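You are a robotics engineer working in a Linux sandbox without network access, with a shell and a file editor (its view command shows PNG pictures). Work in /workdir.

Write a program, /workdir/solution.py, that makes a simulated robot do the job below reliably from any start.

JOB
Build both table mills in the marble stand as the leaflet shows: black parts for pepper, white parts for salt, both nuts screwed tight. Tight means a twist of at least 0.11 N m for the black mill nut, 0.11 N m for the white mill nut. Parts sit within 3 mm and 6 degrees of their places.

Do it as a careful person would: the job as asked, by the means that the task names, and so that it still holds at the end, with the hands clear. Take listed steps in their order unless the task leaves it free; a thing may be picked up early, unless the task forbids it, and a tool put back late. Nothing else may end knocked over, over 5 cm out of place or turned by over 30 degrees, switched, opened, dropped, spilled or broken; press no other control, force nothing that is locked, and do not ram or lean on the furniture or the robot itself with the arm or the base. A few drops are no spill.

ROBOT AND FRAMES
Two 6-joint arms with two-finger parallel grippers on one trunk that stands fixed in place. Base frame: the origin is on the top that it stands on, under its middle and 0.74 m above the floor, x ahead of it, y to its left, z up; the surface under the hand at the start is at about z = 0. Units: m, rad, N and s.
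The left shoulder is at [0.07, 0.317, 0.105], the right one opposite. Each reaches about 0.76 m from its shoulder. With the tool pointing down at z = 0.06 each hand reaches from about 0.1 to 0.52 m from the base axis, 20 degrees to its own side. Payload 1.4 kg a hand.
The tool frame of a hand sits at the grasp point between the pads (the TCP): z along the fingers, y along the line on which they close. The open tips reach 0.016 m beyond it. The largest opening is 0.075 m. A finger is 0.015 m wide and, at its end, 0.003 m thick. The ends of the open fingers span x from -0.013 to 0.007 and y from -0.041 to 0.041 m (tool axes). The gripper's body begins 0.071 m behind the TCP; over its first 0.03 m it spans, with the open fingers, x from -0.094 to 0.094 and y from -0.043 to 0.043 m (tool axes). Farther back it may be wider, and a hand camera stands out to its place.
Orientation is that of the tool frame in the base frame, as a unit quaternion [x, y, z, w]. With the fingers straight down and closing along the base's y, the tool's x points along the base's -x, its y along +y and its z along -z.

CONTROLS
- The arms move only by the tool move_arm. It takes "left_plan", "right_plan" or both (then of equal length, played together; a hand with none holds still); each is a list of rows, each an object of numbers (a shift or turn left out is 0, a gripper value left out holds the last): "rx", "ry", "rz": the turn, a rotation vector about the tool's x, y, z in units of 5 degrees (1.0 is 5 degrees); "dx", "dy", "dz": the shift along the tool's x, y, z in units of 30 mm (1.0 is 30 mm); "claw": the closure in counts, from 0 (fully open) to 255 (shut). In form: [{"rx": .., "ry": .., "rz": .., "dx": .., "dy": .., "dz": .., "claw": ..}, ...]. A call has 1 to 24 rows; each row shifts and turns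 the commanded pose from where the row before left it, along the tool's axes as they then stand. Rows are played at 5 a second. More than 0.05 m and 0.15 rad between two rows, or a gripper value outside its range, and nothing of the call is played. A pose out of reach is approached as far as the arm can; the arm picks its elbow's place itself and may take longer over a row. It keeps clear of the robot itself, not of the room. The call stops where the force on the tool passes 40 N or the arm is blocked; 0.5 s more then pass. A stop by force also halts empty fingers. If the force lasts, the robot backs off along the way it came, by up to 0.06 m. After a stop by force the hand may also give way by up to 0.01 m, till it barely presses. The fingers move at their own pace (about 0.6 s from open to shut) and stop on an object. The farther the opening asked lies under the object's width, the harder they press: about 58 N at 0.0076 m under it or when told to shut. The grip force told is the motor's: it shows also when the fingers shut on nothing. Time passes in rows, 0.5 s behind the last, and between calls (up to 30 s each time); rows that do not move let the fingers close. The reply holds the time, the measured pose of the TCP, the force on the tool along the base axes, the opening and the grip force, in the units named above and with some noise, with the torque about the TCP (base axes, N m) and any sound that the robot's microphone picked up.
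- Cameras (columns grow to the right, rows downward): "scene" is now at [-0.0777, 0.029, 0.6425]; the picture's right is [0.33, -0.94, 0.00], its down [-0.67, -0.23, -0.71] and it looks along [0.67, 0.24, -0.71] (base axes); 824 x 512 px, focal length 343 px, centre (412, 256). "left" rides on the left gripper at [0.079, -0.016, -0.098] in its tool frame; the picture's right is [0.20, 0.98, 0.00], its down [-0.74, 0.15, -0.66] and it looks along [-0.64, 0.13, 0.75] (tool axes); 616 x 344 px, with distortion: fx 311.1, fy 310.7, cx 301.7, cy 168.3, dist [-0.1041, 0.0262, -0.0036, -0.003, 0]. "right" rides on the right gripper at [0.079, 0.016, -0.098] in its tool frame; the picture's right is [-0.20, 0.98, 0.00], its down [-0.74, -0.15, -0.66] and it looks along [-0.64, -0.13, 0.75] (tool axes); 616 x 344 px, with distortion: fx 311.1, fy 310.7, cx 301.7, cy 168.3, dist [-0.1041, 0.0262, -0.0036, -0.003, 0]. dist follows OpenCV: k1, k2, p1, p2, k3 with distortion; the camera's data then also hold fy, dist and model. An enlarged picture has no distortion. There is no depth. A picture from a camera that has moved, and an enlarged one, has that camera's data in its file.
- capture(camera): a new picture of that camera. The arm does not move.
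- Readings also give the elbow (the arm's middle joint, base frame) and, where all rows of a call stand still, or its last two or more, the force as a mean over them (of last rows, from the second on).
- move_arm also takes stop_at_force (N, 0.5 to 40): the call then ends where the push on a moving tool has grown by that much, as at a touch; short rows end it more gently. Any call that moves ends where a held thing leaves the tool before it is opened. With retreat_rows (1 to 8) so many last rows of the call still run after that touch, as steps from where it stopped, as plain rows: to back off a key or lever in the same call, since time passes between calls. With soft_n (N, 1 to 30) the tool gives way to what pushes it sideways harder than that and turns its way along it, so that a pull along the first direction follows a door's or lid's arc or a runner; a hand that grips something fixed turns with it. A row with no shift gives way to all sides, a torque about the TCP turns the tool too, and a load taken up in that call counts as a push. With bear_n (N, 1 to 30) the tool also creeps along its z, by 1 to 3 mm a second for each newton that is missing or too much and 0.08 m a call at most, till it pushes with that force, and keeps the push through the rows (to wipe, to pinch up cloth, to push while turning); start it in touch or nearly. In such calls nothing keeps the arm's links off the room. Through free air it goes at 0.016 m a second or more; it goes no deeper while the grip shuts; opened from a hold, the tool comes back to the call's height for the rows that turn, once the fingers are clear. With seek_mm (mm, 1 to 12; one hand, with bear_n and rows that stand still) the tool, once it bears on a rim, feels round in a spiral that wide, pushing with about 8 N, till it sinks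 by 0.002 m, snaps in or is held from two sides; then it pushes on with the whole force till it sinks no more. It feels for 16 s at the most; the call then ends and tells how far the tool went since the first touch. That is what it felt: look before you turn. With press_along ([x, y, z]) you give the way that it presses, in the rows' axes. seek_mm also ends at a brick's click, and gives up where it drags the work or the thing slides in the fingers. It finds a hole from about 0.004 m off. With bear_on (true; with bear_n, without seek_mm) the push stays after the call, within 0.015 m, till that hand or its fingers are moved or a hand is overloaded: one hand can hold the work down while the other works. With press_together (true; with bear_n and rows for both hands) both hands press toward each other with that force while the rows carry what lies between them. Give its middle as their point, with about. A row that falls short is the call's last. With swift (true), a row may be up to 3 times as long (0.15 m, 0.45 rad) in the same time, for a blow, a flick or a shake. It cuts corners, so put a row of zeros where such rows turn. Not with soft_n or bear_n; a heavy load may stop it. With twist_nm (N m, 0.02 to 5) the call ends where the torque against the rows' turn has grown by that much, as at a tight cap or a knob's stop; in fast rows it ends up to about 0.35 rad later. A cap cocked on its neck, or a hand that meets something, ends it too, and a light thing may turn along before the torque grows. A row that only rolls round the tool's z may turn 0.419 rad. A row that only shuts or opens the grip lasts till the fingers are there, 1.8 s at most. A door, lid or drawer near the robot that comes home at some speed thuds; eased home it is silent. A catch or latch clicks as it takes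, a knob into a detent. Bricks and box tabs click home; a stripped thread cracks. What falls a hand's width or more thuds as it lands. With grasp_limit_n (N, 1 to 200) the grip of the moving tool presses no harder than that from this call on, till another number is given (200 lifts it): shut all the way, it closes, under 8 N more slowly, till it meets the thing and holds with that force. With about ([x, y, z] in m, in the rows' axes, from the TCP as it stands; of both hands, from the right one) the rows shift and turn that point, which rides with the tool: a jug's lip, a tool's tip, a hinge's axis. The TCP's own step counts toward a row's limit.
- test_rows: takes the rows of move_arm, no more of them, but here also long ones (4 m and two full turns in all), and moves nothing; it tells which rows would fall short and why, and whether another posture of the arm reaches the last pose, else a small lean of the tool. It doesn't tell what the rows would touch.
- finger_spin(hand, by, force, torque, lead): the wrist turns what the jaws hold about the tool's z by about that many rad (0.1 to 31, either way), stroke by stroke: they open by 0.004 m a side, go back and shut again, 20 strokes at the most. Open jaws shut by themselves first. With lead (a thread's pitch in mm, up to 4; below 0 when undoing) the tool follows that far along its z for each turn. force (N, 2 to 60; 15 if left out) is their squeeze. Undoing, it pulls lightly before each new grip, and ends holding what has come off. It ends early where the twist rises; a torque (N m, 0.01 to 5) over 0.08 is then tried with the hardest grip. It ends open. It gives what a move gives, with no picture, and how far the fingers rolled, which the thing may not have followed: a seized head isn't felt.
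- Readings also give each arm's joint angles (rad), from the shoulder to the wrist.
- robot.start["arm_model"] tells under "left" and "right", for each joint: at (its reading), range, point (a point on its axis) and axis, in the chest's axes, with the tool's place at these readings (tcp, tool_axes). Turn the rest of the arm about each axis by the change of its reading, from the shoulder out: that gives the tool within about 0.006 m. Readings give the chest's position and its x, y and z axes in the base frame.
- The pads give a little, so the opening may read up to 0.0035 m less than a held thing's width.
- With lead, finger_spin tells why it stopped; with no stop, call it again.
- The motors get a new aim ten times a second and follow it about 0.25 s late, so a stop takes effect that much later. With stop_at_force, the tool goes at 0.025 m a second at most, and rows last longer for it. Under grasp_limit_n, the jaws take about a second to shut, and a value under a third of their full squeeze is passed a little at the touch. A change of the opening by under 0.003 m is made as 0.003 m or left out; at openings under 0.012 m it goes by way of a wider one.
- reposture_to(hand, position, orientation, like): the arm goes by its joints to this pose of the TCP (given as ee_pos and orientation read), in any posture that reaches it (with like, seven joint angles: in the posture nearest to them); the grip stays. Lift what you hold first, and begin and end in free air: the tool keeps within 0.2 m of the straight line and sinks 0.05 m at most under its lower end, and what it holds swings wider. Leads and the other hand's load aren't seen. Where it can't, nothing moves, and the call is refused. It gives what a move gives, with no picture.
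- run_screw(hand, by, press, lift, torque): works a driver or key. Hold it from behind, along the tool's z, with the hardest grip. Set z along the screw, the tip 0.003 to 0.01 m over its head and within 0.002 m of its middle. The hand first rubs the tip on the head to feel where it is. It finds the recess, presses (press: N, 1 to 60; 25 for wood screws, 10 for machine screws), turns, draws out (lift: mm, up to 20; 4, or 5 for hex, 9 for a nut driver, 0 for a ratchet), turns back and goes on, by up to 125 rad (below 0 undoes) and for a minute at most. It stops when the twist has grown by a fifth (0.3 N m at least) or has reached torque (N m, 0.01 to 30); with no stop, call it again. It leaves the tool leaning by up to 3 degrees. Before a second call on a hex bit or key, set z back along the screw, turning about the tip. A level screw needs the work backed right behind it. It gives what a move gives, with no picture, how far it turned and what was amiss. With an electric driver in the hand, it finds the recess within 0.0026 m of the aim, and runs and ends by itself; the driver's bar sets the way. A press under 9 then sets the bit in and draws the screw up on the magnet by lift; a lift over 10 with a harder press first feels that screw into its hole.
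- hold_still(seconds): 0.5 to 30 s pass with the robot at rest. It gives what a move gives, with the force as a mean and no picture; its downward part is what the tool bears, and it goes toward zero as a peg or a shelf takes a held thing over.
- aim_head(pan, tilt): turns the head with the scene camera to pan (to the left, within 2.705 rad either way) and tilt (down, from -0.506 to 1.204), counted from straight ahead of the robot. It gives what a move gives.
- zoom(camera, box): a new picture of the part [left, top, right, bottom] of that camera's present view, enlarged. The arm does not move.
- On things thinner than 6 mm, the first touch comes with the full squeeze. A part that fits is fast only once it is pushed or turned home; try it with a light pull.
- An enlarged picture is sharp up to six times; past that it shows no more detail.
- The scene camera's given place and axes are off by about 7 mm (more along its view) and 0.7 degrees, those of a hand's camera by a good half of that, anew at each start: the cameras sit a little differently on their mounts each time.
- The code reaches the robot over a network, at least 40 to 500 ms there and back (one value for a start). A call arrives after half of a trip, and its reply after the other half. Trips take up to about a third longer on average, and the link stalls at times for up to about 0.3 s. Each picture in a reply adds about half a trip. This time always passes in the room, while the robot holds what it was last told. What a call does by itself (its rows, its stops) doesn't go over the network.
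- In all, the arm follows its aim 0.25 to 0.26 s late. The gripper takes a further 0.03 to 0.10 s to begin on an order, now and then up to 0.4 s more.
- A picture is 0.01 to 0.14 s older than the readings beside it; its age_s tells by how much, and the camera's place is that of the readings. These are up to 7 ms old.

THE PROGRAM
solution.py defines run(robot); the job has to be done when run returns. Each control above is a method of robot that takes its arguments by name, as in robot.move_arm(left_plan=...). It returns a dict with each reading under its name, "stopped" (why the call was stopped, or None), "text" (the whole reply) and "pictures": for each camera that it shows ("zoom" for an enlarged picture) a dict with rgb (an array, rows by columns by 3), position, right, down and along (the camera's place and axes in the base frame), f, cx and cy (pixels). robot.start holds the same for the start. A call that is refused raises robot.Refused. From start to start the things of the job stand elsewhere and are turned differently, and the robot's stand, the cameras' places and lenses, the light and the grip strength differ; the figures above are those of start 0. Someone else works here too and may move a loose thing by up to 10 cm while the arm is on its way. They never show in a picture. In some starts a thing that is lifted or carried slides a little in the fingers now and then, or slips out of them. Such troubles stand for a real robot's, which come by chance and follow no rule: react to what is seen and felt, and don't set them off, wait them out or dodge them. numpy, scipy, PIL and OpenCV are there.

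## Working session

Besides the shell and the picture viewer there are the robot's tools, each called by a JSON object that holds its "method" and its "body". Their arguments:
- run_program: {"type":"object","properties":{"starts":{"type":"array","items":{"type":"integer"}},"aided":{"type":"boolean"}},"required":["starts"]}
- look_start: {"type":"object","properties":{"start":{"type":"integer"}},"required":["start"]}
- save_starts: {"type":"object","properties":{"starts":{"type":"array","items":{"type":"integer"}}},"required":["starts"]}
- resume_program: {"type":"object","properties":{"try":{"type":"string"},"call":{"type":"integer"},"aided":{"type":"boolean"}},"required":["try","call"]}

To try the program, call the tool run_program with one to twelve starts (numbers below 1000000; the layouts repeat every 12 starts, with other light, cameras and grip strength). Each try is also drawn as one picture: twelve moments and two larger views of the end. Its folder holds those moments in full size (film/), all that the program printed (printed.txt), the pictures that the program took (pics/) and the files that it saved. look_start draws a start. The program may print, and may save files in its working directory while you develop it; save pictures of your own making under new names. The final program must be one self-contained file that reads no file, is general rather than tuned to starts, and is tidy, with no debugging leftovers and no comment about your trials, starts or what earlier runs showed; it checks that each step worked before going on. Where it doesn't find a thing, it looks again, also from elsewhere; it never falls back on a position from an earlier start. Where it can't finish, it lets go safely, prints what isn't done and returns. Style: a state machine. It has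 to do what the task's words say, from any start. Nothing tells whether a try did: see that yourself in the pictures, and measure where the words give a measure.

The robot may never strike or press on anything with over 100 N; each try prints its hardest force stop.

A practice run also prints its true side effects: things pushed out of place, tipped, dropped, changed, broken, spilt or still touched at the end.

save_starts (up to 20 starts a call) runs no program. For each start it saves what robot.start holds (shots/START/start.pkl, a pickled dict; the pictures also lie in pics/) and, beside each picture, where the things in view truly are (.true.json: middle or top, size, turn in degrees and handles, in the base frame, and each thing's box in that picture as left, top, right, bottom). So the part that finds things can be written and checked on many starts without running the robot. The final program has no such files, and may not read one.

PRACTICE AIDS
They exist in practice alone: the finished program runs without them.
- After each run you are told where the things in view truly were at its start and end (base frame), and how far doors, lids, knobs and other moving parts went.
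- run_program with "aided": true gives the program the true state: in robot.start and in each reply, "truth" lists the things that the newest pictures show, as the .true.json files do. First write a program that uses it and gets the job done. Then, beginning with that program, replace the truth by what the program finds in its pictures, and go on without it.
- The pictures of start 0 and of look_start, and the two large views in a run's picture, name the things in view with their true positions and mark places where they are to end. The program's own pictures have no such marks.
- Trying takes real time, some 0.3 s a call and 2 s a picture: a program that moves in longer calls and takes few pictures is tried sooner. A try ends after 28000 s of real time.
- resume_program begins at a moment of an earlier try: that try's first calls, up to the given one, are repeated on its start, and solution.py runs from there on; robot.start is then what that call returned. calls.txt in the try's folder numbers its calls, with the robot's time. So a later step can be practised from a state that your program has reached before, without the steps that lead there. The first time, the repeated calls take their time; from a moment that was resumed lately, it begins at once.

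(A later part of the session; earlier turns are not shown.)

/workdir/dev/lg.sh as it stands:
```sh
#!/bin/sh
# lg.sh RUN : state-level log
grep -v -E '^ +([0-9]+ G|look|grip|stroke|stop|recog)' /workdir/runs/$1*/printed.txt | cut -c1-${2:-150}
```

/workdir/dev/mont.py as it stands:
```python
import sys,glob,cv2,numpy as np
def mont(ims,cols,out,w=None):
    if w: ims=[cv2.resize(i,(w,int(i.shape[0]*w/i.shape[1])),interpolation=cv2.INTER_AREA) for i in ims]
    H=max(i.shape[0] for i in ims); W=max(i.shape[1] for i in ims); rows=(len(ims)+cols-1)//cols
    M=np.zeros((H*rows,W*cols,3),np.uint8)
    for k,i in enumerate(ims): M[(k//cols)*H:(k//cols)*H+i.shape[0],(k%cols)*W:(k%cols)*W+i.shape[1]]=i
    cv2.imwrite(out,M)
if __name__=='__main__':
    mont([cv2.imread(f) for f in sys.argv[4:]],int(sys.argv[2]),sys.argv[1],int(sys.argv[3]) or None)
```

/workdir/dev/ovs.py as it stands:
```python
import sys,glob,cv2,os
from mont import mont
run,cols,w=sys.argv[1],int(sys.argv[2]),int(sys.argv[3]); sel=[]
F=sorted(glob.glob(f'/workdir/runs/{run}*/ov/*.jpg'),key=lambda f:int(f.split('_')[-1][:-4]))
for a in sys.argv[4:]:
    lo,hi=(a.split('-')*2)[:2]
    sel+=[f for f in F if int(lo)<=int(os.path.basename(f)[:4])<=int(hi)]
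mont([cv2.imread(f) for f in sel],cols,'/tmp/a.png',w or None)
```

View /tmp/a.png

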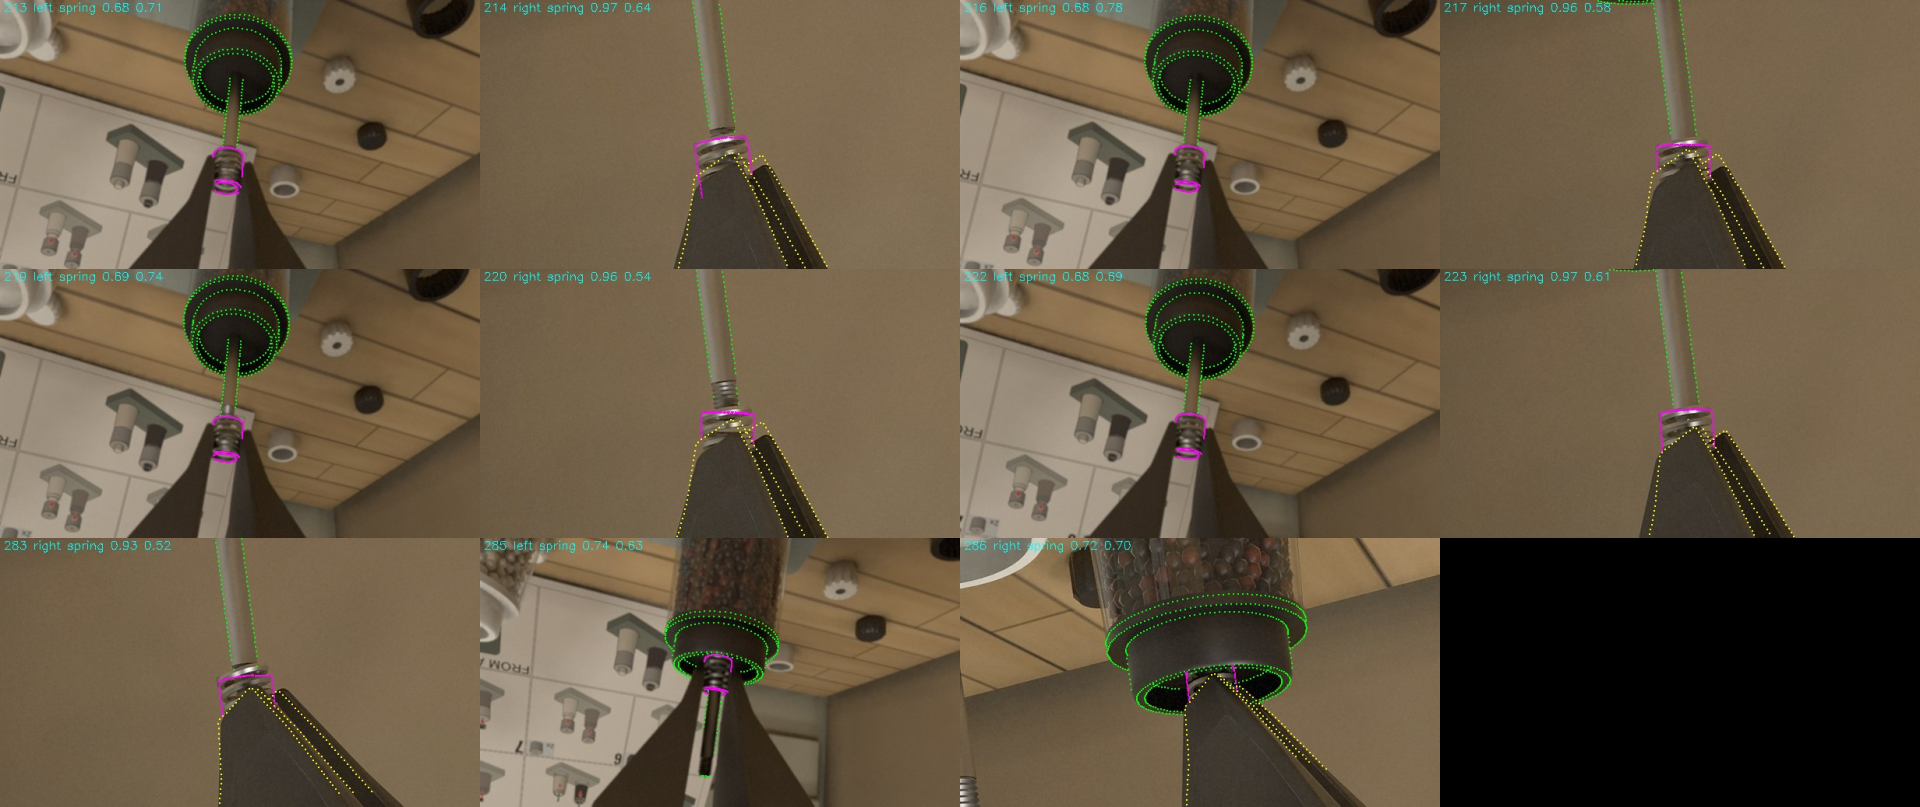

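```bash
cd /workdir/runs; ../dev/lg.sh 018_start5 | head -40; ../dev/lg.sh 018_start1 | grep -v 'is in place' | cut -c1-130; tail -n +390 018_start5/calls.txt | head -12 | cut -c1-250; ls 018_start5
```

```text
[2 t0 cpu0] WAKE
[15 t17 cpu1] SURVEY
    stand [291.1 274.5] -93.0 lack [] clutter 10 crs0.79 crs0.78 jaw0.87 jab0.72 nub0.81 nuw0.91 cow0.88 cob0.88 rib0.81 riw0.92 sps0.79 sps0.81
[45 t17 cpu11] PICK left black jar [391.4  25.9  74. ]  lean 0.5
[57 t55 cpu12] DELIVER
the jar of the pepper mill is in place
[97 t98 cpu18] PICK left white jar [ 60.3 127.9  74. ]  lean 0.5
[109 t116 cpu19] DELIVER
the jar of the salt mill is in place
[141 t153 cpu23] PICK left steel spring [303.8  82.1   8. ]  lean 0.35
[154 t171 cpu24] DELIVER
the spring of the pepper mill is in place
[180 t210 cpu28] PICK left steel spring [251.8 133.2   8. ]  lean 0.45
[192 t227 cpu28] DELIVER
the spring of the salt mill is in place
[224 t268 cpu32] PICK left black ring [347.6 529.9  12. ]  lean 0.6
[237 t285 cpu33] DELIVER
the ring of the pepper mill is in place
[269 t327 cpu37] PICK left white ring [247.1 497.6  12. ]  lean 0.5
[283 t345 cpu38] DELIVER
the ring of the salt mill is in place
[342 t404 cpu44] PICK left black cone [571.5 397.   10. ]  lean 0.35
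[355 t422 cpu45] DELIVER
the cone of the pepper mill is in place
[384 t459 cpu48] PICK left white cone [292.5 437.3  10. ]  lean 0.35
pick: the left arm stopped in row 4 (left hand): the held thing left the tool
[395 t475 cpu49] RECOVER
[397 t479 cpu49] SURVEY
    stand [291.2 274.9] -93.0 lack [] clutter 10 crs0.79 crs0.79 nuw0.93 cow0.89U nub0.81
choose: neither hand can get at the white cone
[415 t483 cpu53] RECOVER
[415 t483 cpu53] SURVEY
    stand [291.1 274.9] -93.0 lack [] clutter 10 crs0.79 crs0.79 nuw0.93 cow0.89U nub0.81
choose: neither hand can get at the white cone
[430 t483 cpu57] RECOVER
[430 t483 cpu57] SURVEY
    stand [291.2 274.9] -93.0 lack [] clutter 10 crs0.79 crs0.78 nuw0.93 cow0.89U nub0.81
choose: neither hand can get at the white cone
[445 t483 cpu61] RECOVER
[445 t483 cpu61] SURVEY
[2 t0 cpu0] WAKE
[15 t13 cpu1] SURVEY
    stand [312.6 384.3] -88.0 lack [] clutter 10 crs0.82 crs0.83 jab0.83 jaw0.86 cow0.87 nuw0.96 cob0.76 nub0.84 riw0.96 rib0.93 s
[40 t13 cpu9] PICK left black jar [242.6  67.4  74. ]  lean 0.5
[56 t38 cpu10] DELIVER
[105 t71 cpu16] PICK right white jar [147.6 179.   74. ]  lean 0.5
[117 t85 cpu17] DELIVER
[123 t94 cpu17] SURVEY
    stand [312.7 384.3] -88.0 lack [] clutter 10 crs0.84 crs0.84 jaw0.90 cow0.88 cob0.83 nuw0.95 nub0.83 rib0.93 riw0.95 sps0.73 s
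[148 t98 cpu24] PICK left white jar [219.3  -9.4  74. ]  lean 0.5
[164 t121 cpu25] DELIVER
[196 t151 cpu29] PICK left steel spring [139.7 484.7   8. ]  lean 0.35
[209 t167 cpu30] DELIVER
[249 t209 cpu35] PICK left steel spring [376.4 202.    8. ]  lean 0.35
pick: the steel spring was lost from sight
[254 t216 cpu35] RECOVER
[255 t218 cpu35] SURVEY
    stand [312.9 384.5] -88.0 lack [] clutter 9 crs0.84 crs0.84 cow0.87 cob0.82 nuw0.95 nub0.83 rib0.93 riw0.95 sps0.73
[277 t222 cpu41] PICK left steel spring [376.4 202.    8. ]  lean 0.35
pick: the steel spring was lost from sight
[282 t235 cpu41] RECOVER
[283 t237 cpu41] SURVEY
    stand [312.9 384.5] -88.0 lack [] clutter 10 crs0.84 crs0.84 cow0.87 cob0.83 nuw0.95 nub0.83 rib0.93 riw0.95 sps0.73
[305 t241 cpu47] PICK left steel spring [376.4 202.    8. ]  lean 0.35
pick: the steel spring was lost from sight
[310 t255 cpu47] RECOVER
[311 t257 cpu47] SURVEY
    stand [312.9 384.5] -88.0 lack [] clutter 9 crs0.84 crs0.84 cow0.87 cob0.83 nuw0.95 nub0.84 rib0.93 riw0.95 sps0.73
[333 t261 cpu53] PICK left steel spring [376.4 202.    8. ]  lean 0.35
pick: the steel spring was lost from sight
[338 t274 cpu53] RECOVER
[339 t276 cpu53] SURVEY
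    stand [312.9 384.5] -88.0 lack [] clutter 10 crs0.83 crs0.84 cow0.87 cob0.83 nuw0.95 nub0.83 rib0.93 riw0.95 sps0.73
[361 t280 cpu59] PICK left steel spring [376.4 202.    8. ]  lean 0.35
pick: the steel spring was lost from sight
[366 t293 cpu59] RECOVER
[367 t295 cpu59] SURVEY
    stand [312.9 384.5] -88.0 lack [] clutter 9 crs0.84 crs0.83 cow0.87 cob0.83 nuw0.95 nub0.83 rib0.93 riw0.95 sps0.73
[389 t299 cpu65] PICK left steel spring [376.4 202.    8. ]  lean 0.35
pick: the steel spring was lost from sight
[394 t313 cpu65] RECOVER
[395 t315 cpu65] SURVEY
    stand [312.9 384.5] -88.0 lack [] clutter 10 crs0.84 crs0.83 cow0.87 cob0.83 nuw0.95 nub0.84 rib0.93 riw0.95 sps0.73
[417 t319 cpu70] PICK left steel spring [376.4 202.    8. ]  lean 0.35
[429 t339 cpu71] DELIVER
[434 t349 cpu71] SURVEY
    stand [312.9 384.5] -88.0 lack [] clutter 10 crs0.84 crs0.84 cow0.87 cob0.83 nuw0.95 nub0.83 rib0.93 riw0.95 sps0.75
[456 t354 cpu77] PICK left steel spring [216.2  14.7   8. ]  lean 0.4
[468 t374 cpu77] DELIVER
[497 t406 cpu80] PICK left black ring [215.9 576.2  12. ]  lean 0.35
[514 t423 cpu81] DELIVER
      no mill in right 548
[575 t467 cpu88] PICK left white ring [414.1 468.6  12. ]  lean 0.35
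[589 t482 cpu89] DELIVER
[618 t512 cpu92] PICK left black cone [235.4 187.2  10. ]  lean 0.35
[635 t528 cpu93] DELIVER
[679 t567 cpu98] PICK left white cone [295.1 239.1  10. ]  lean 0.55
pick: the left arm stopped in row 4 (left hand): the held thing left the tool
[692 t581 cpu99] RECOVER
[694 t584 cpu99] SURVEY
    stand [312.9 384.6] -88.0 lack [] clutter 10 crs0.84 crs0.84 cow0.82U nuw0.95 nub0.84
[712 t588 cpu104] PICK left white cone [326.1 196.2  10. ]  lean 0.55
[724 t607 cpu105] DELIVER
[729 t618 cpu105] SURVEY
    stand [312.9 384.6] -88.0 lack [] clutter 10 crs0.84 crs0.84 nuw0.95 nub0.83 cow0.59
[752 t623 cpu114] PICK left white cone [217.6 124.3  10. ]  lean 0.35
[757 t641 cpu115] PICK right white cone [214.9 133.8  11.5] lying lean 0.65
[774 t659 cpu116] DELIVER
[779 t671 cpu116] SURVEY
    stand [312.9 384.5] -88.0 lack [] clutter 10 crs0.84 crs0.84 cow0.90 nuw0.96 nub0.84
[797 t676 cpu121] PICK left white cone [207.5  -4.2  10. ]  lean 0.35
[809 t694 cpu122] DELIVER
[866 t739 cpu128] PICK left steel crown [333.5  37.1  25. ]  lean 0.35
[883 t755 cpu129] DELIVER
[999 t826 cpu140] PICK left steel crown [334.  144.2  25. ]  lean 0.4
[1015 t841 cpu141] DELIVER
[1068 t882 cpu147] PICK left black nut [325.9 584.7   8.5]  lean 0.35
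[1085 t899 cpu148] DELIVER
[1111 t930 cpu151] SCREW
the nut of the pepper mill is tight
[1222 t1164 cpu157] PICK left white nut [449.1 169.1   8.5]  lean 0.35
[1237 t1178 cpu158] DELIVER
fit_in: the nut keeps catching on the salt mill
[1367 t1253 cpu178] RECOVER
[1368 t1254 cpu178] SURVEY
    stand [313.  384.8] -88.0 lack [('nut', 'white')] clutter 9 
[1380 t1259 cpu181] DELIVER
fit_in: the nut does not come in line with the salt mill
[1483 t1321 cpu198] RECOVER
[1484 t1323 cpu198] SURVEY
    stand [312.9 384.8] -88.0 lack [('nut', 'white')] clutter 9 
[1496 t1328 cpu201] DELIVER
[1501 t1342 cpu201] SURVEY
    stand [313.  384.8] -88.0 lack [] clutter 10 nuw0.93
[1515 t1346 cpu205] PICK left white nut [361.4 157.3   8.5]  lean 0.35
[1529 t1364 cpu206] DELIVER
      no mill in right 1593
[1638 t1438 cpu223] SCREW
RuntimeError('cap')
[1701 t1585 cpu227] END
390 468.8 s move_arm
391 469.0 s zoom
392 470.6 s move_arm
393 470.9 s zoom
394 473.1 s move_arm
395 475.1 s move_arm
396 476.5 s move_arm
397 478.7 s move_arm
398 482.6 s move_arm
399 482.9 s zoom
400 483.3 s zoom
401 483.7 s zoom
calls.txt
film
film.png
ov
pics
printed.txt
snap
solution.py
```

```bash
cd /workdir/dev; cat pics.py; python pics.py 018_start5 4 480 389-414
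```

```text
"""pics.py RUN cols width calls... : raw pictures by call number"""
import sys,glob,cv2,os,json,numpy as np
from mont import mont
def picfiles(run):
    R=glob.glob(f'/workdir/runs/{run}*')[0]
    F=[f for f in sorted(glob.glob(R+'/pics/*.png'),key=lambda f:int(os.path.basename(f).split('_')[0])) if not os.path.basename(f).startswith('000')]
    L=[int(l.split()[0]) for l in open(R+'/calls.txt') if l[0].isdigit() and l.split()[3] in('zoom','capture')]
    return dict(zip(L[::-1],F[::-1]))
if __name__=='__main__':
    P=picfiles(sys.argv[1]); ims=[]
    for a in sys.argv[4:]:
        lo,hi=(a.split('-')*2)[:2]
        for n in range(int(lo),int(hi)+1):
            if n in P:
                im=(255*(cv2.imread(P[n])/255.)**(1/1.3)).astype(np.uint8); cv2.putText(im,str(n),(4,18),0,.7,(255,255,0),2); ims.append(cv2.resize(im,(824,512)) if im.shape[1]==824 else cv2.copyMakeBorder(cv2.resize(im,(824,460)),0,52,0,0,0))
    mont(ims,int(sys.argv[2]),'/tmp/a.png',int(sys.argv[3]) or None)
```

View /tmp/a.png

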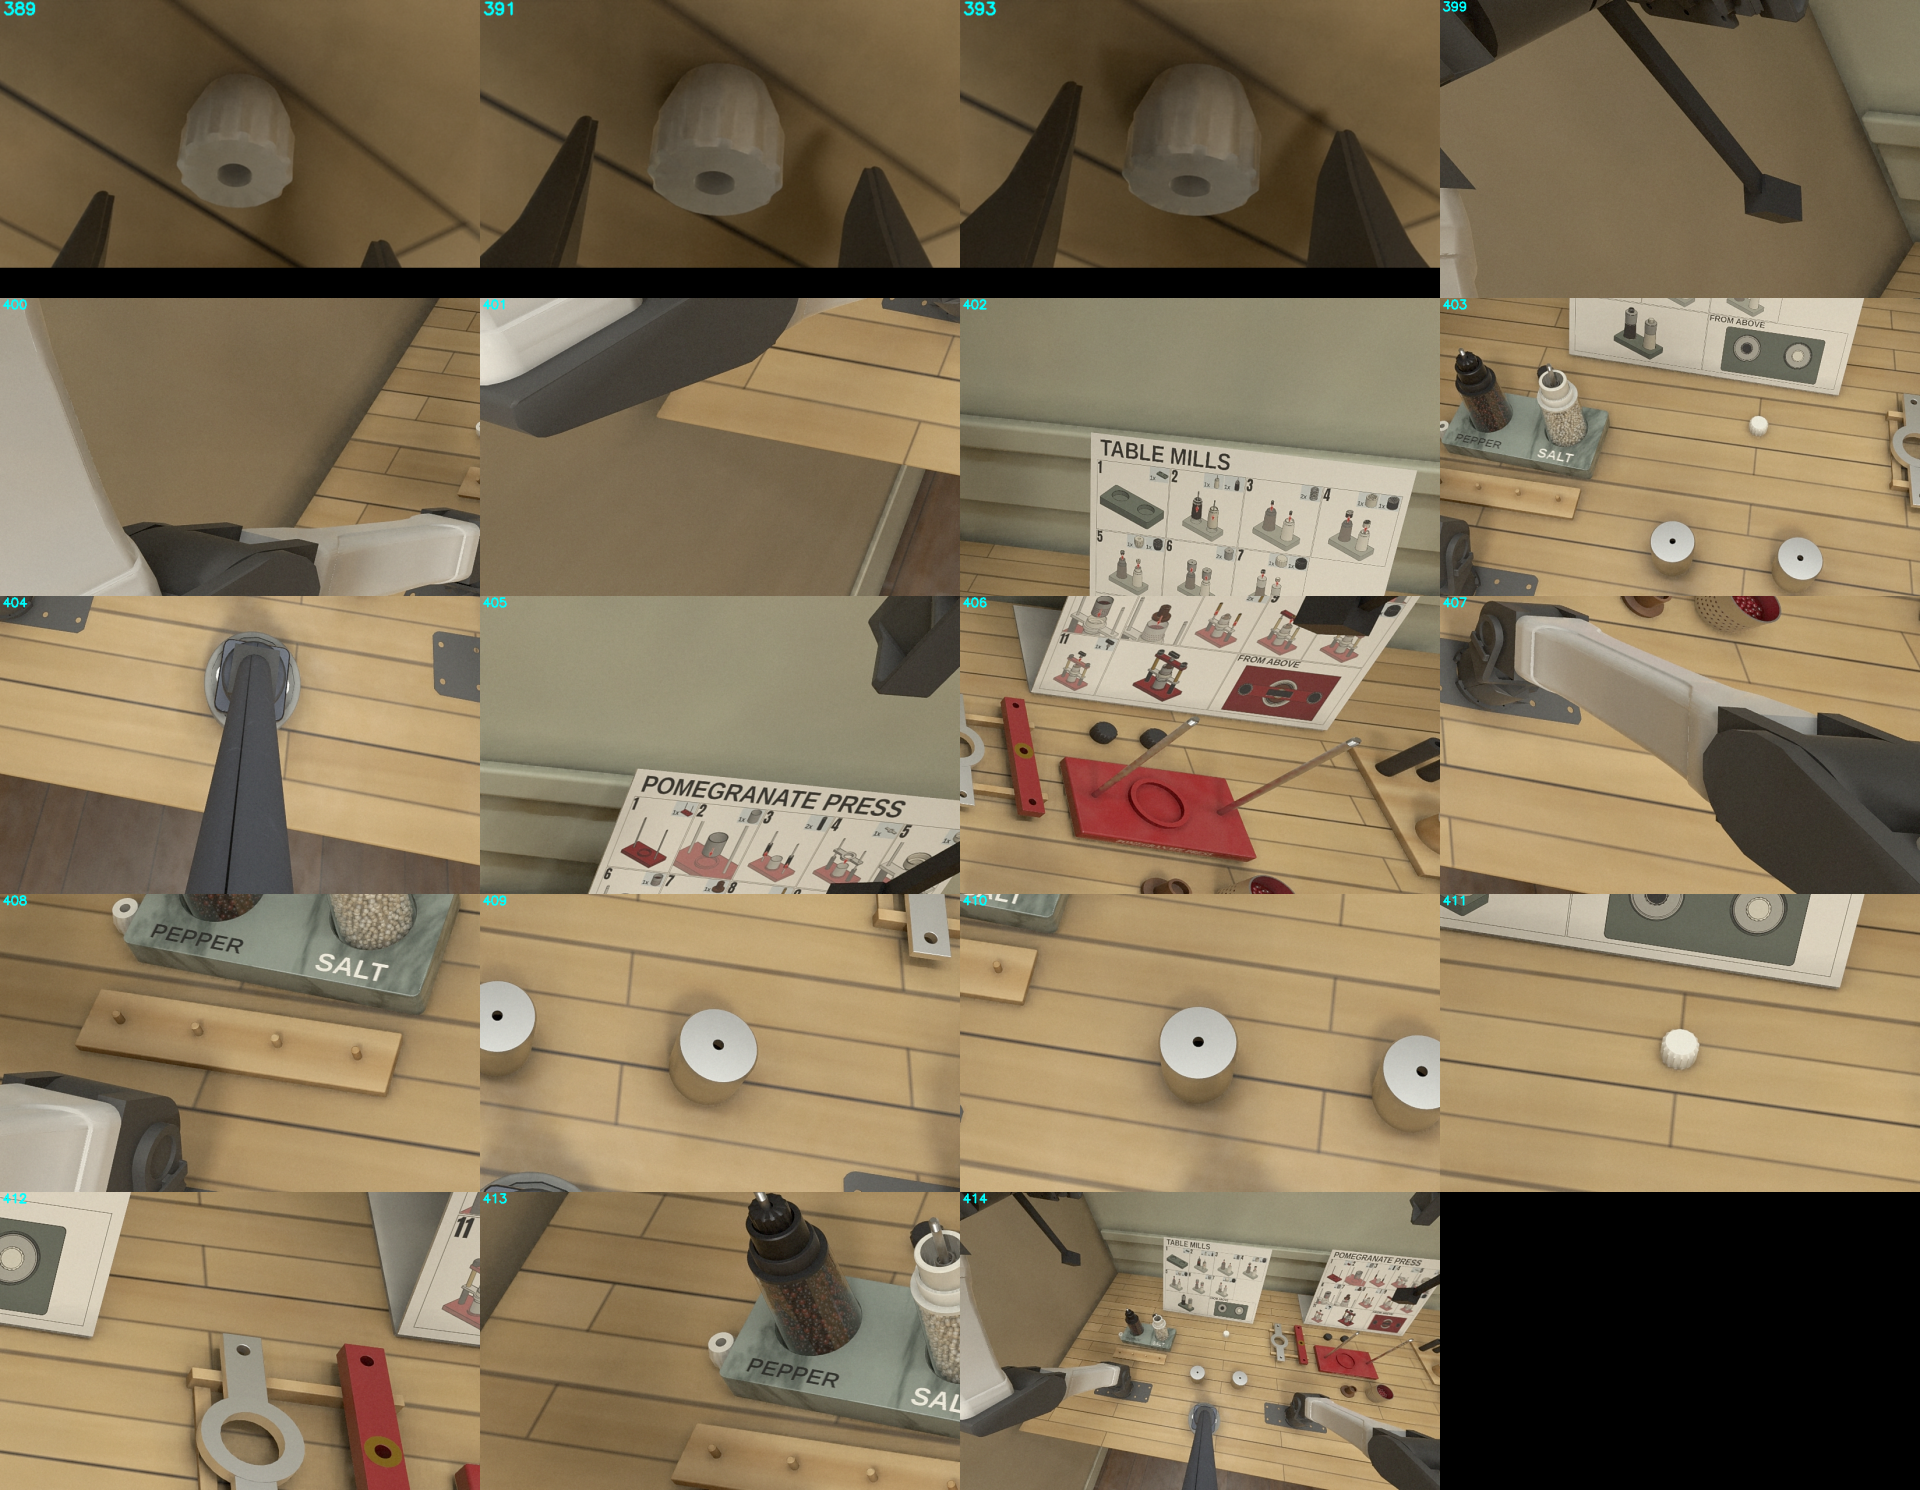

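```bash
cd /workdir/runs; for r in 018_start1 018_start3 018_start5 016_start0; do echo $r; grep -A7 'PICK.*cone' $r/printed.txt | grep -E 'PICK|grip|stop|pick:' | cut -c1-130; done; grep -A8 '249 t209' 018_start1/printed.txt | cut -c1-170; cd ../dev; python ovs.py 018_start1 4 480 252-254 280-282
```

```text
018_start1
[618 t512 cpu92] PICK left black cone [235.4 187.2  10. ]  lean 0.35
      grip 635 [ 2.3  0.  26.3] -> [ 2.6  0.1 25.4] [-0.3  0.  -0.9] w 0.0223 0.79
[679 t567 cpu98] PICK left white cone [295.1 239.1  10. ]  lean 0.55
      stop 692 row 4 : the held thing left the to [-0.8 -0.3  0.7]
pick: the left arm stopped in row 4 (left hand): the held thing left the tool
[712 t588 cpu104] PICK left white cone [326.1 196.2  10. ]  lean 0.55
      grip 724 [-9.3  0.   3.2] -> [-9.5 -0.1  2.1] [0.5 0.  0.9] w 0.021 0.8
      stop 727 row 7 : the force on the tool chan [-0.5 -0.8 -1.3]
[752 t623 cpu114] PICK left white cone [217.6 124.3  10. ]  lean 0.35
[757 t641 cpu115] PICK right white cone [214.9 133.8  11.5] lying lean 0.65
      stop 766 row 4 (right hand): the force on t [-1.  -0.8  0.1]
[797 t676 cpu121] PICK left white cone [207.5  -4.2  10. ]  lean 0.35
      grip 809 [ 1.5  0.  27.1] -> [ 0.8  0.  25.8] [-0.3 -0.  -0.9] w 0.0223 0.74
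018_start3
[339 t363 cpu43] PICK left black cone [409.2 442.5  10. ]  lean 0.4
      grip 352 [ 2.7  0.  26.7] -> [ 2.  -0.3 25.3] [-0.4  0.  -0.9] w 0.0224 0.74
[411 t433 cpu51] PICK left white cone [224.8 411.6  19. ]  lean 0.35
      grip 423 [ 1.7  0.  26.4] -> [ 0.9 -0.1 25.5] [-0.3  0.  -0.9] w 0.0216 0.64
018_start5
[342 t404 cpu44] PICK left black cone [571.5 397.   10. ]  lean 0.35
      grip 355 [ 2.1 -0.  26.4] -> [ 3.1  0.  24.2] [-0.3  0.  -0.9] w 0.0222 0.75
[384 t459 cpu48] PICK left white cone [292.5 437.3  10. ]  lean 0.35
      stop 395 row 4 : the held thing left the to [2.  0.4 0.9]
pick: the left arm stopped in row 4 (left hand): the held thing left the tool
016_start0
[359 t368 cpu54] PICK left black cone [282.42 471.14  10.  ]  lean 0.35
      grip 372 [ 1.13  0.   25.55] -> [-0.81 -0.28 25.12] [-0.34 -0.01 -0.94] w 0.0208 0.76
[397 t413 cpu58] PICK left white cone [424.2  441.52  10.  ]  lean 0.35
      grip 413 [ 1.23  0.   24.95] -> [ 1.43 -0.89 25.07] [-0.34  0.01 -0.94] w 0.0211 0.67
[249 t209 cpu35] PICK left steel spring [376.4 202.    8. ]  lean 0.35
    recog 252 spring+1.0:0.68/0.66 spring+1.0:0.65/0.63 spring+0.1:0.54/0.49 spring-0.0:0.50/0.47 pale 1.05 off [-5.6  6.5 -7.7]
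      look 254 0.27 [  9.4 -17.7  63.6]
pick: the steel spring was lost from sight
[254 t216 cpu35] RECOVER
[255 t218 cpu35] SURVEY
    stand [312.9 384.5] -88.0 lack [] clutter 9 crs0.84 crs0.84 cow0.87 cob0.82 nuw0.95 nub0.83 rib0.93 riw0.95 sps0.73
[277 t222 cpu41] PICK left steel spring [376.4 202.    8. ]  lean 0.35
    recog 280 spring+1.0:0.68/0.66 spring+1.0:0.65/0.63 spring+0.0:0.56/0.53 spring+0.1:0.49/0.44 pale 1.08 off [-5.2  6.1 -8.5]
```

View /tmp/a.png

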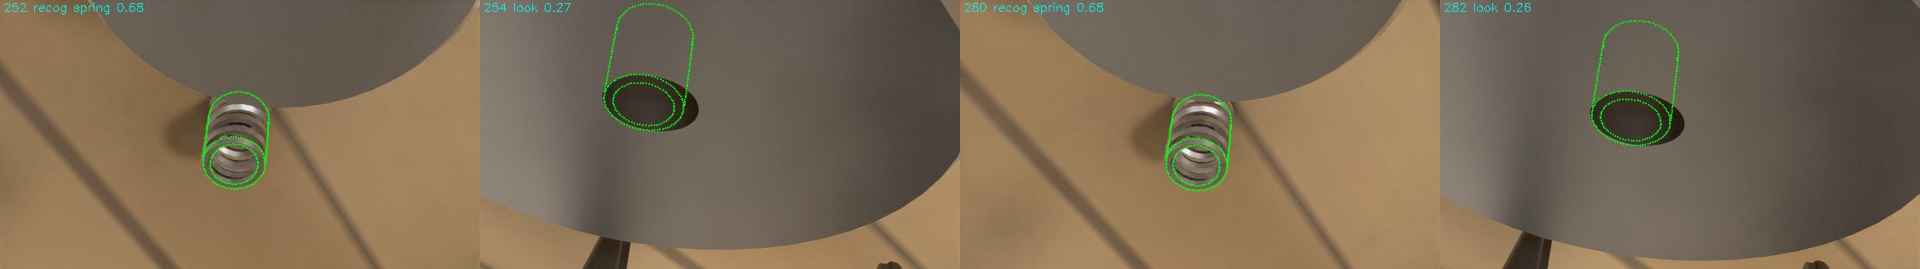

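```bash
cd /workdir/runs; awk '/1237 t1178/,/1367 t1253/' 018_start1/printed.txt | cut -c1-190 | sed 's/  */ /g' | head -24; echo ...; awk '/1380 t1259/,/1483 t1321/' 018_start1/printed.txt | cut -c1-190 | sed 's/  */ /g' | head -16;  echo ...; awk '/1529 t1364/,/1638 t1438/' 018_start1/printed.txt | cut -c1-190 | sed 's/  */ /g' | head -14; cd ../dev; python ovs.py 018_start1 4 480 1244-1256
```

```text
[1237 t1178 cpu158] DELIVER
 1244 G [ 0.2 -0.6 181.7] 3.4 true [ 2. 3. 178.5 4. 0. ] l[ 1.7 2.4 178.9]0.74/0.75 r[ 1.7 -0.7 183.5]0.51/0.73 h0.45[ 1.7 2.4 178.9] e[ -0. -1.3 176. ]
 1247 G [ -0.9 3.9 159.4] 0.6 true [ 1. 7. 156.5 1. 0. ] l[ 0.3 6.4 156.9]0.76/0.80 r[ 0.4 4. 160.9]0.51/0.81 h0.44[ 0.3 6.4 156.9] e[ -0.5 3. 160.2]
 1250 G [ 0.9 0.7 157.1] 1.0 true [ 2. 3. 154.5 1. 0. ] l[ 1.8 2.4 155.3]0.75/0.81 r[ 1.6 1.1 157.9]0.50/0.80 h0.58[ 1.9 2. 157.1] e[ 0.7 -0.5 157.7]
 1253 G [ 0.7 -0.1 153.8] 1.1 true [ 2. 2. 151.5 1. 0. ] l[ 1.8 1.9 151.7]0.76/0.84 r[ 1.5 0.4 154.8]0.54/0.80 h0.53[ 1.7 0.9 154.1] e[ 0.9 0.2 154.2]
 1256 G [ -0.5 -0.2 153.8] 0.6 true [ 1. 2. 151.5 1. 0. ] l[ 0.5 1.8 151.7]0.76/0.84 r[ 0.4 -0.2 154.8]0.53/0.81 h0.47[ 0.5 1.8 151.7] e[ -0.4 -0.3 153.3]
 1259 G [ 1.2 1. 152.2] 1.1 true [ 2. 2. 150.5 1. 0. ] l[ 1.3 1.7 151. ]0.75/0.81 r[ 2.4 0.9 153.4]0.52/0.61 h0.44[ 1.3 1.7 151. ] e[ 0.1 0.2 153.3]
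 1262 G [ -0.4 -1.6 152.6] 0.0 true [ 1. 1. 150.5 2. 0. ] l[ 0.6 0.3 150.7]0.78/0.82 r[ 0.4 -1.4 153.6]0.54/0.69 h0.48[ 0.6 0.3 150.7] e[ 0.3 -0.7 151.7]
 1265 G [ -0.5 -1.6 152. ] 0.7 true [ 1. 1. 149.5 1. 0. ] l[ 0.3 0. 150.2]0.78/0.81 r[ 0.3 -1.3 152.9]0.52/0.80 h0.46[ 0.3 0. 150.2] e[ -0.7 -0.8 152.1]
 stop 1266 row 3 : the force on the tool chan [ 0.5 -0.9 2.3]
 1268 G [ -1.5 -2. 148.3] 2.4 true [ 0. 0. 146.5 1. 1. ] l[ -0.1 0.4 146. ]0.71/0.80 r[ -1.1 -1.8 148.9]0.55/0.78 h0.49[ -0.1 0.4 146. ] e[ 1.7 0.8 148.2]
 1271 G [ 1.6 -0.2 155.2] 3.0 true [ 3. 2. 152.5 1. 0. ] l[ 2.8 2.3 152.7]0.73/0.81 r[ 2.4 0.4 156.3]0.54/0.82 h0.58[ 2.8 1.1 155.5] e[ -1.4 -3.2 154.8]
 1274 G [ -2. -0.3 156.8] 1.1 true [ -1. 2. 154.5 1. 0. ] l[ -0.9 1.9 154.6]0.77/0.74 r[ -0.9 0. 158.1]0.53/0.81 h0.47[ -0.9 1.9 154.6] e[ -1.8 -0.5 156.6]
 1277 G [ -0.6 1.2 156.7] 0.5 true [ 1. 4. 154.5 2. 0. ] l[ 0.3 3.2 154.6]0.75/0.75 r[ 0.7 1.4 158.1]0.53/0.80 h0.47[ 0.3 3.2 154.6] e[ -0.5 1.3 156.6]
 1280 G [ 0.5 -0.4 155. ] 0.5 true [ 2. 2. 152.5 2. 0. ] l[ 1.6 1.7 152.9]0.74/0.73 r[ 1.4 -0.2 156.1]0.53/0.81 h0.44[ 1.6 1.7 152.9] e[ 0.6 -0.1 155.3]
 1283 G [ 0.3 -0.4 153.5] 0.6 true [ 1. 2. 151.5 2. 0. ] l[ 1.3 1.8 151.4]0.77/0.76 r[ 1.2 -0.2 154.7]0.55/0.80 h0.44[ 1.3 1.8 151.4] e[ 0.1 -0.5 153.3]
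 stop 1284 row 4 : the force on the tool chan [-2. -1. 2.6]
 1286 G [ 1. 0.2 150.2] 0.2 true [ 2. 1. 148.5 2. 0. ] l[ 2. 2.3 148.2]0.77/0.75 r[ 1.8 0.7 151.4]0.55/0.64 h0.51[ 1.7 1.6 149.4] e[ 1.1 0.6 150.3]
 1289 G [ 3.4 0. 156.8] 0.4 true [ 5. 1. 154.5 2. 0. ] l[ 4.5 2.3 154.6]0.79/0.71 r[ 4.4 0.4 158.1]0.55/0.76 h0.47[ 4.5 2.3 154.6] e[ 3. 0.5 156.6]
 1292 G [ -0.1 0.2 158. ] 0.3 true [ 1. 1. 155.5 2. 0. ] l[ 0.7 2.1 156.1]0.77/0.76 r[ 1. 0.4 159.4]0.54/0.80 h0.45[ 0.7 2.1 156.1] e[ -0.2 -0.1 158.1]
 1295 G [ -1.2 0. 157. ] 0.5 true [ 0. 1. 154.5 2. 0. ] l[ -0.3 2. 155. ]0.75/0.76 r[ -0.1 0.2 158.3]0.55/0.81 h0.44[ -0.3 2. 155. ] e[ -0.9 -0.9 157. ]
 1298 G [ -2.6 -1.3 154.1] 0.3 true [ -2. 0. 151.5 2. 0. ] l[ -1.7 0.7 152.1]0.77/0.74 r[ -1.5 -1.1 155.4]0.54/0.74 h0.42[ -1.7 0.7 152.1] e[ -2.6 -1.4 154.3]
 1301 G [ -2. -1.2 153.4] 0.3 true [ -1. 0. 151.5 2. 0. ] l[ -1.2 0.5 151.6]0.80/0.77 r[ -0.7 -1.5 154.8]0.53/0.74 h0.48[ -1.2 0.5 151.6] e[ -1.7 -1.3 153.2]
 1304 G [ -0.1 -1.2 153.1] 0.4 true [ 1. 0. 151.5 2. 0. ] l[ 0.4 0.3 151.4]0.76/0.74 r[ 1.1 -1.3 154.3]0.55/0.70 h0.46[ 0.4 0.3 151.4] e[ -0.2 -1. 153.4]
...
[1380 t1259 cpu181] DELIVER
 1387 G [ -0.2 -1.9 181.7] 1.4 true [ 2. 3. 177.5 3. 0. ] l[ 1.9 2.3 178.3]0.75/0.75 r[ 1.3 -1.5 183.7]0.57/0.61 h0.45[ 1.9 2.3 178.3] e[ -0.3 -0.5 173.9]
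 1390 G [ 1.1 1.4 157.7] 0.8 true [ 2. 4. 155.5 2. 0. ] l[ 1.6 3. 156. ]0.76/0.75 r[ 2.8 1.4 159.6]0.58/0.53 h0.42[ 1.6 3. 156. ] e[ 0.1 -0.3 159.7]
 1393 G [ 1.1 0.3 157.4] 0.9 true [ 2. 2. 155.5 2. 0. ] l[ 1.6 1.9 155.7]0.78/0.76 r[ 2.8 0.6 159.3]0.61/0.53 h0.40[ 1.6 1.9 155.7] e[ 1.3 -0.9 157.6]
 1396 G [ -0.8 0.1 155.2] 0.5 true [ 0. 2. 153.5 2. 0. ] l[ -0.1 1.9 153.4]0.79/0.76 r[ 1. 0.2 157.3]0.58/0.47 h0.39[ -0.1 1.9 153.4] e[ -0.7 -0.1 155.4]
 1399 G [ -1.1 -0.1 154.1] 0.3 true [ 0. 2. 151.5 2. 0. ] l[ -0.4 1.8 152. ]0.81/0.75 r[ 0.7 0.3 156.1]0.61/0.57 h0.40[ -0.4 1.8 152. ] e[ -1.1 0.2 153.8]
 1402 G [ 0.4 0.1 153.2] 0.9 true [ 1. 2. 151.5 2. 0. ] l[ 1.1 1.8 151.5]0.81/0.77 r[ 2.1 0.1 155.1]0.58/0.49 h0.40[ 1.1 1.8 151.5] e[ 0.4 0. 153.3]
 stop 1403 row 4 : the force on the tool chan [-2. 1.3 1.3]
 1405 G [ 1.5 0.7 150.1] 2.1 true [ 2. 3. 148.5 2. 0. ] l[ 2. 2.4 148.4]0.83/0.78 r[ 3.1 1. 152.2]0.58/0.61 h0.43[ 2. 2.4 148.4] e[ 1.3 1. 149.8]
 1408 G [ 2.9 0.9 156.7] 1.1 true [ 3. 3. 155.5 2. 0. ] l[ 3.2 2.1 155.3]0.78/0.76 r[ 4.8 0.9 158.7]0.57/0.50 h0.40[ 3.2 2.1 155.3] e[ 2.5 0.8 157. ]
 1411 G [ 0.4 0.1 155.9] 0.4 true [ 1. 2. 154.5 2. 0. ] l[ 1.2 1.9 154.2]0.78/0.77 r[ 2.3 0.2 158.2]0.60/0.44 h0.40[ 1.2 1.9 154.2] e[ 0.3 0.2 156.1]
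 stop 1412 row 5 : the force on the tool chan [-0.2 -0.7 0.3]
 1414 G [ -0.9 0.7 150.1] 0.4 true [ -1. 3. 148.5 2. 0. ] l[ -0.3 2.4 148.4]0.85/0.74 r[ 0.7 1.1 152.1]0.59/0.51 h0.44[ -0.3 2.4 148.4] e[ -0.6 0.7 149.6]
 1417 G [ -0.2 0.2 156. ] 0.9 true [ 0. 2. 153.5 2. 0. ] l[ 0.6 2.5 153.6]0.78/0.73 r[ 1.6 0.2 158. ]0.58/0.55 h0.39[ 0.6 2.5 153.6] e[ -0.7 0.6 155.9]
 1420 G [ -0.4 0.5 155.6] 0.5 true [ 0. 2. 153.5 2. 0. ] l[ 0.5 2.5 153.8]0.79/0.78 r[ 1.3 0.7 157.7]0.59/0.44 h0.39[ 0.5 2.5 153.8] e[ -0.3 -0.3 156.1]
 1423 G [ -1.1 -0.7 155.7] 0.4 true [ -1. 1. 153.5 2. 0. ] l[ -0.3 1.2 153.9]0.81/0.79 r[ 0.7 -0.6 157.8]0.59/0.50 h0.40[ -0.3 1.2 153.9] e[ -0.8 -1.1 155.6]
...
[1529 t1364 cpu206] DELIVER
 1536 G [ 0.7 -1.5 181.1] 2.6 true [ 2. 3. 177.5 3. 0. ] l[ 2.7 2. 178. ]0.76/0.79 r[ 2. -1.3 182.6]0.54/0.73 h0.50[ 2.5 0.7 180.4] e[ 0.5 -0.2 174.6]
 1539 G [ -2.5 2.1 160.7] 0.4 true [ -2. 5. 157.5 1. 0. ] l[ -0.9 5. 157.9]0.74/0.77 r[ -1.5 2.2 161.8]0.51/0.75 h0.50[ -0.9 5. 157.9] e[ -2.3 1.3 161.3]
 1542 G [ -0.3 1.7 156.9] 0.3 true [ 0. 5. 154.5 1. 0. ] l[ 1.2 4.6 154.2]0.76/0.82 r[ 0.7 1.8 158.2]0.51/0.74 h0.55[ 1.1 2.8 157.4] e[ -0.2 0.4 157.2]
 1545 G [ -0.1 0.9 154.5] 0.7 true [ 0. 4. 151.5 1. 0. ] l[ 1.3 3.6 152.1]0.77/0.79 r[ 0.8 1.1 155.6]0.53/0.73 h0.51[ 1.3 1.9 154.9] e[ -0.5 0.7 154.7]
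 1548 G [ 0.3 -0.3 154.2] 0.8 true [ 0. 3. 151.5 1. 0. ] l[ 1.7 2.4 151.6]0.77/0.76 r[ 1.2 -0.2 155.2]0.52/0.76 h0.51[ 1.4 0.5 154.3] e[ 0.4 -0.1 154.3]
 stop 1549 row 4 : the force on the tool chan [-1.2 0. -0.9]
 1551 G [ 2.1 -0.1 150.3] 4.5 true [ 2. 3. 147.5 5. 0. ] l[ 3.8 2.8 147.6]0.78/0.81 r[ 2.9 -0.4 151.4]0.53/0.72 h0.48[ 3.8 2.8 147.6] e[ 2.4 0. 149.7]
 1554 G [ 3.3 -0.3 156.5] 5.6 true [ 3. 3. 154.5 5. 0. ] l[ 4.9 2.5 153.9]0.76/0.76 r[ 4.3 -0.4 157.8]0.51/0.72 h0.55[ 5.5 1.5 156.3] e[ 3.1 -0.2 156.6]
 1557 G [ -1. -2.9 156.8] 2.7 true [ -1. -1. 155.5 1. 0. ] l[ 0.2 -0.4 154.6]0.79/0.78 r[ 0.6 -2.9 158.7]0.51/0.71 h0.47[ 0.2 -0.4 154.6] e[ -1.3 -2.4 156.5]
 1560 G [ -1.2 -0.1 157.4] 1.1 true [ -1. 3. 155.5 1. 0. ] l[ 0.2 2.6 155.2]0.77/0.74 r[ -0. -0. 158.9]0.50/0.73 h0.49[ 0.2 2.6 155.2] e[ -0.9 0.4 156.8]
 1563 G [ -0. -0.3 154.4] 0.6 true [ 0. 2. 152.5 2. 0. ] l[ 1.3 2.2 152.3]0.82/0.75 r[ 1.1 -0.2 155.9]0.51/0.75 h0.48[ 1.3 2.2 152.3] e[ 0. -0.7 154.8]
 stop 1564 row 4 : the force on the tool chan [-1.5 -0.8 -1.7]
 1566 G [ 2.6 1.8 149.9] 5.3 true [ 3. 4. 147.5 5. 0. ] l[ 4.6 5.3 147.3]0.80/0.77 r[ 3.7 1.6 151.6]0.54/0.72 h0.51[ 4.6 4.7 148.2] e[ 3. 3.5 149. ]
```

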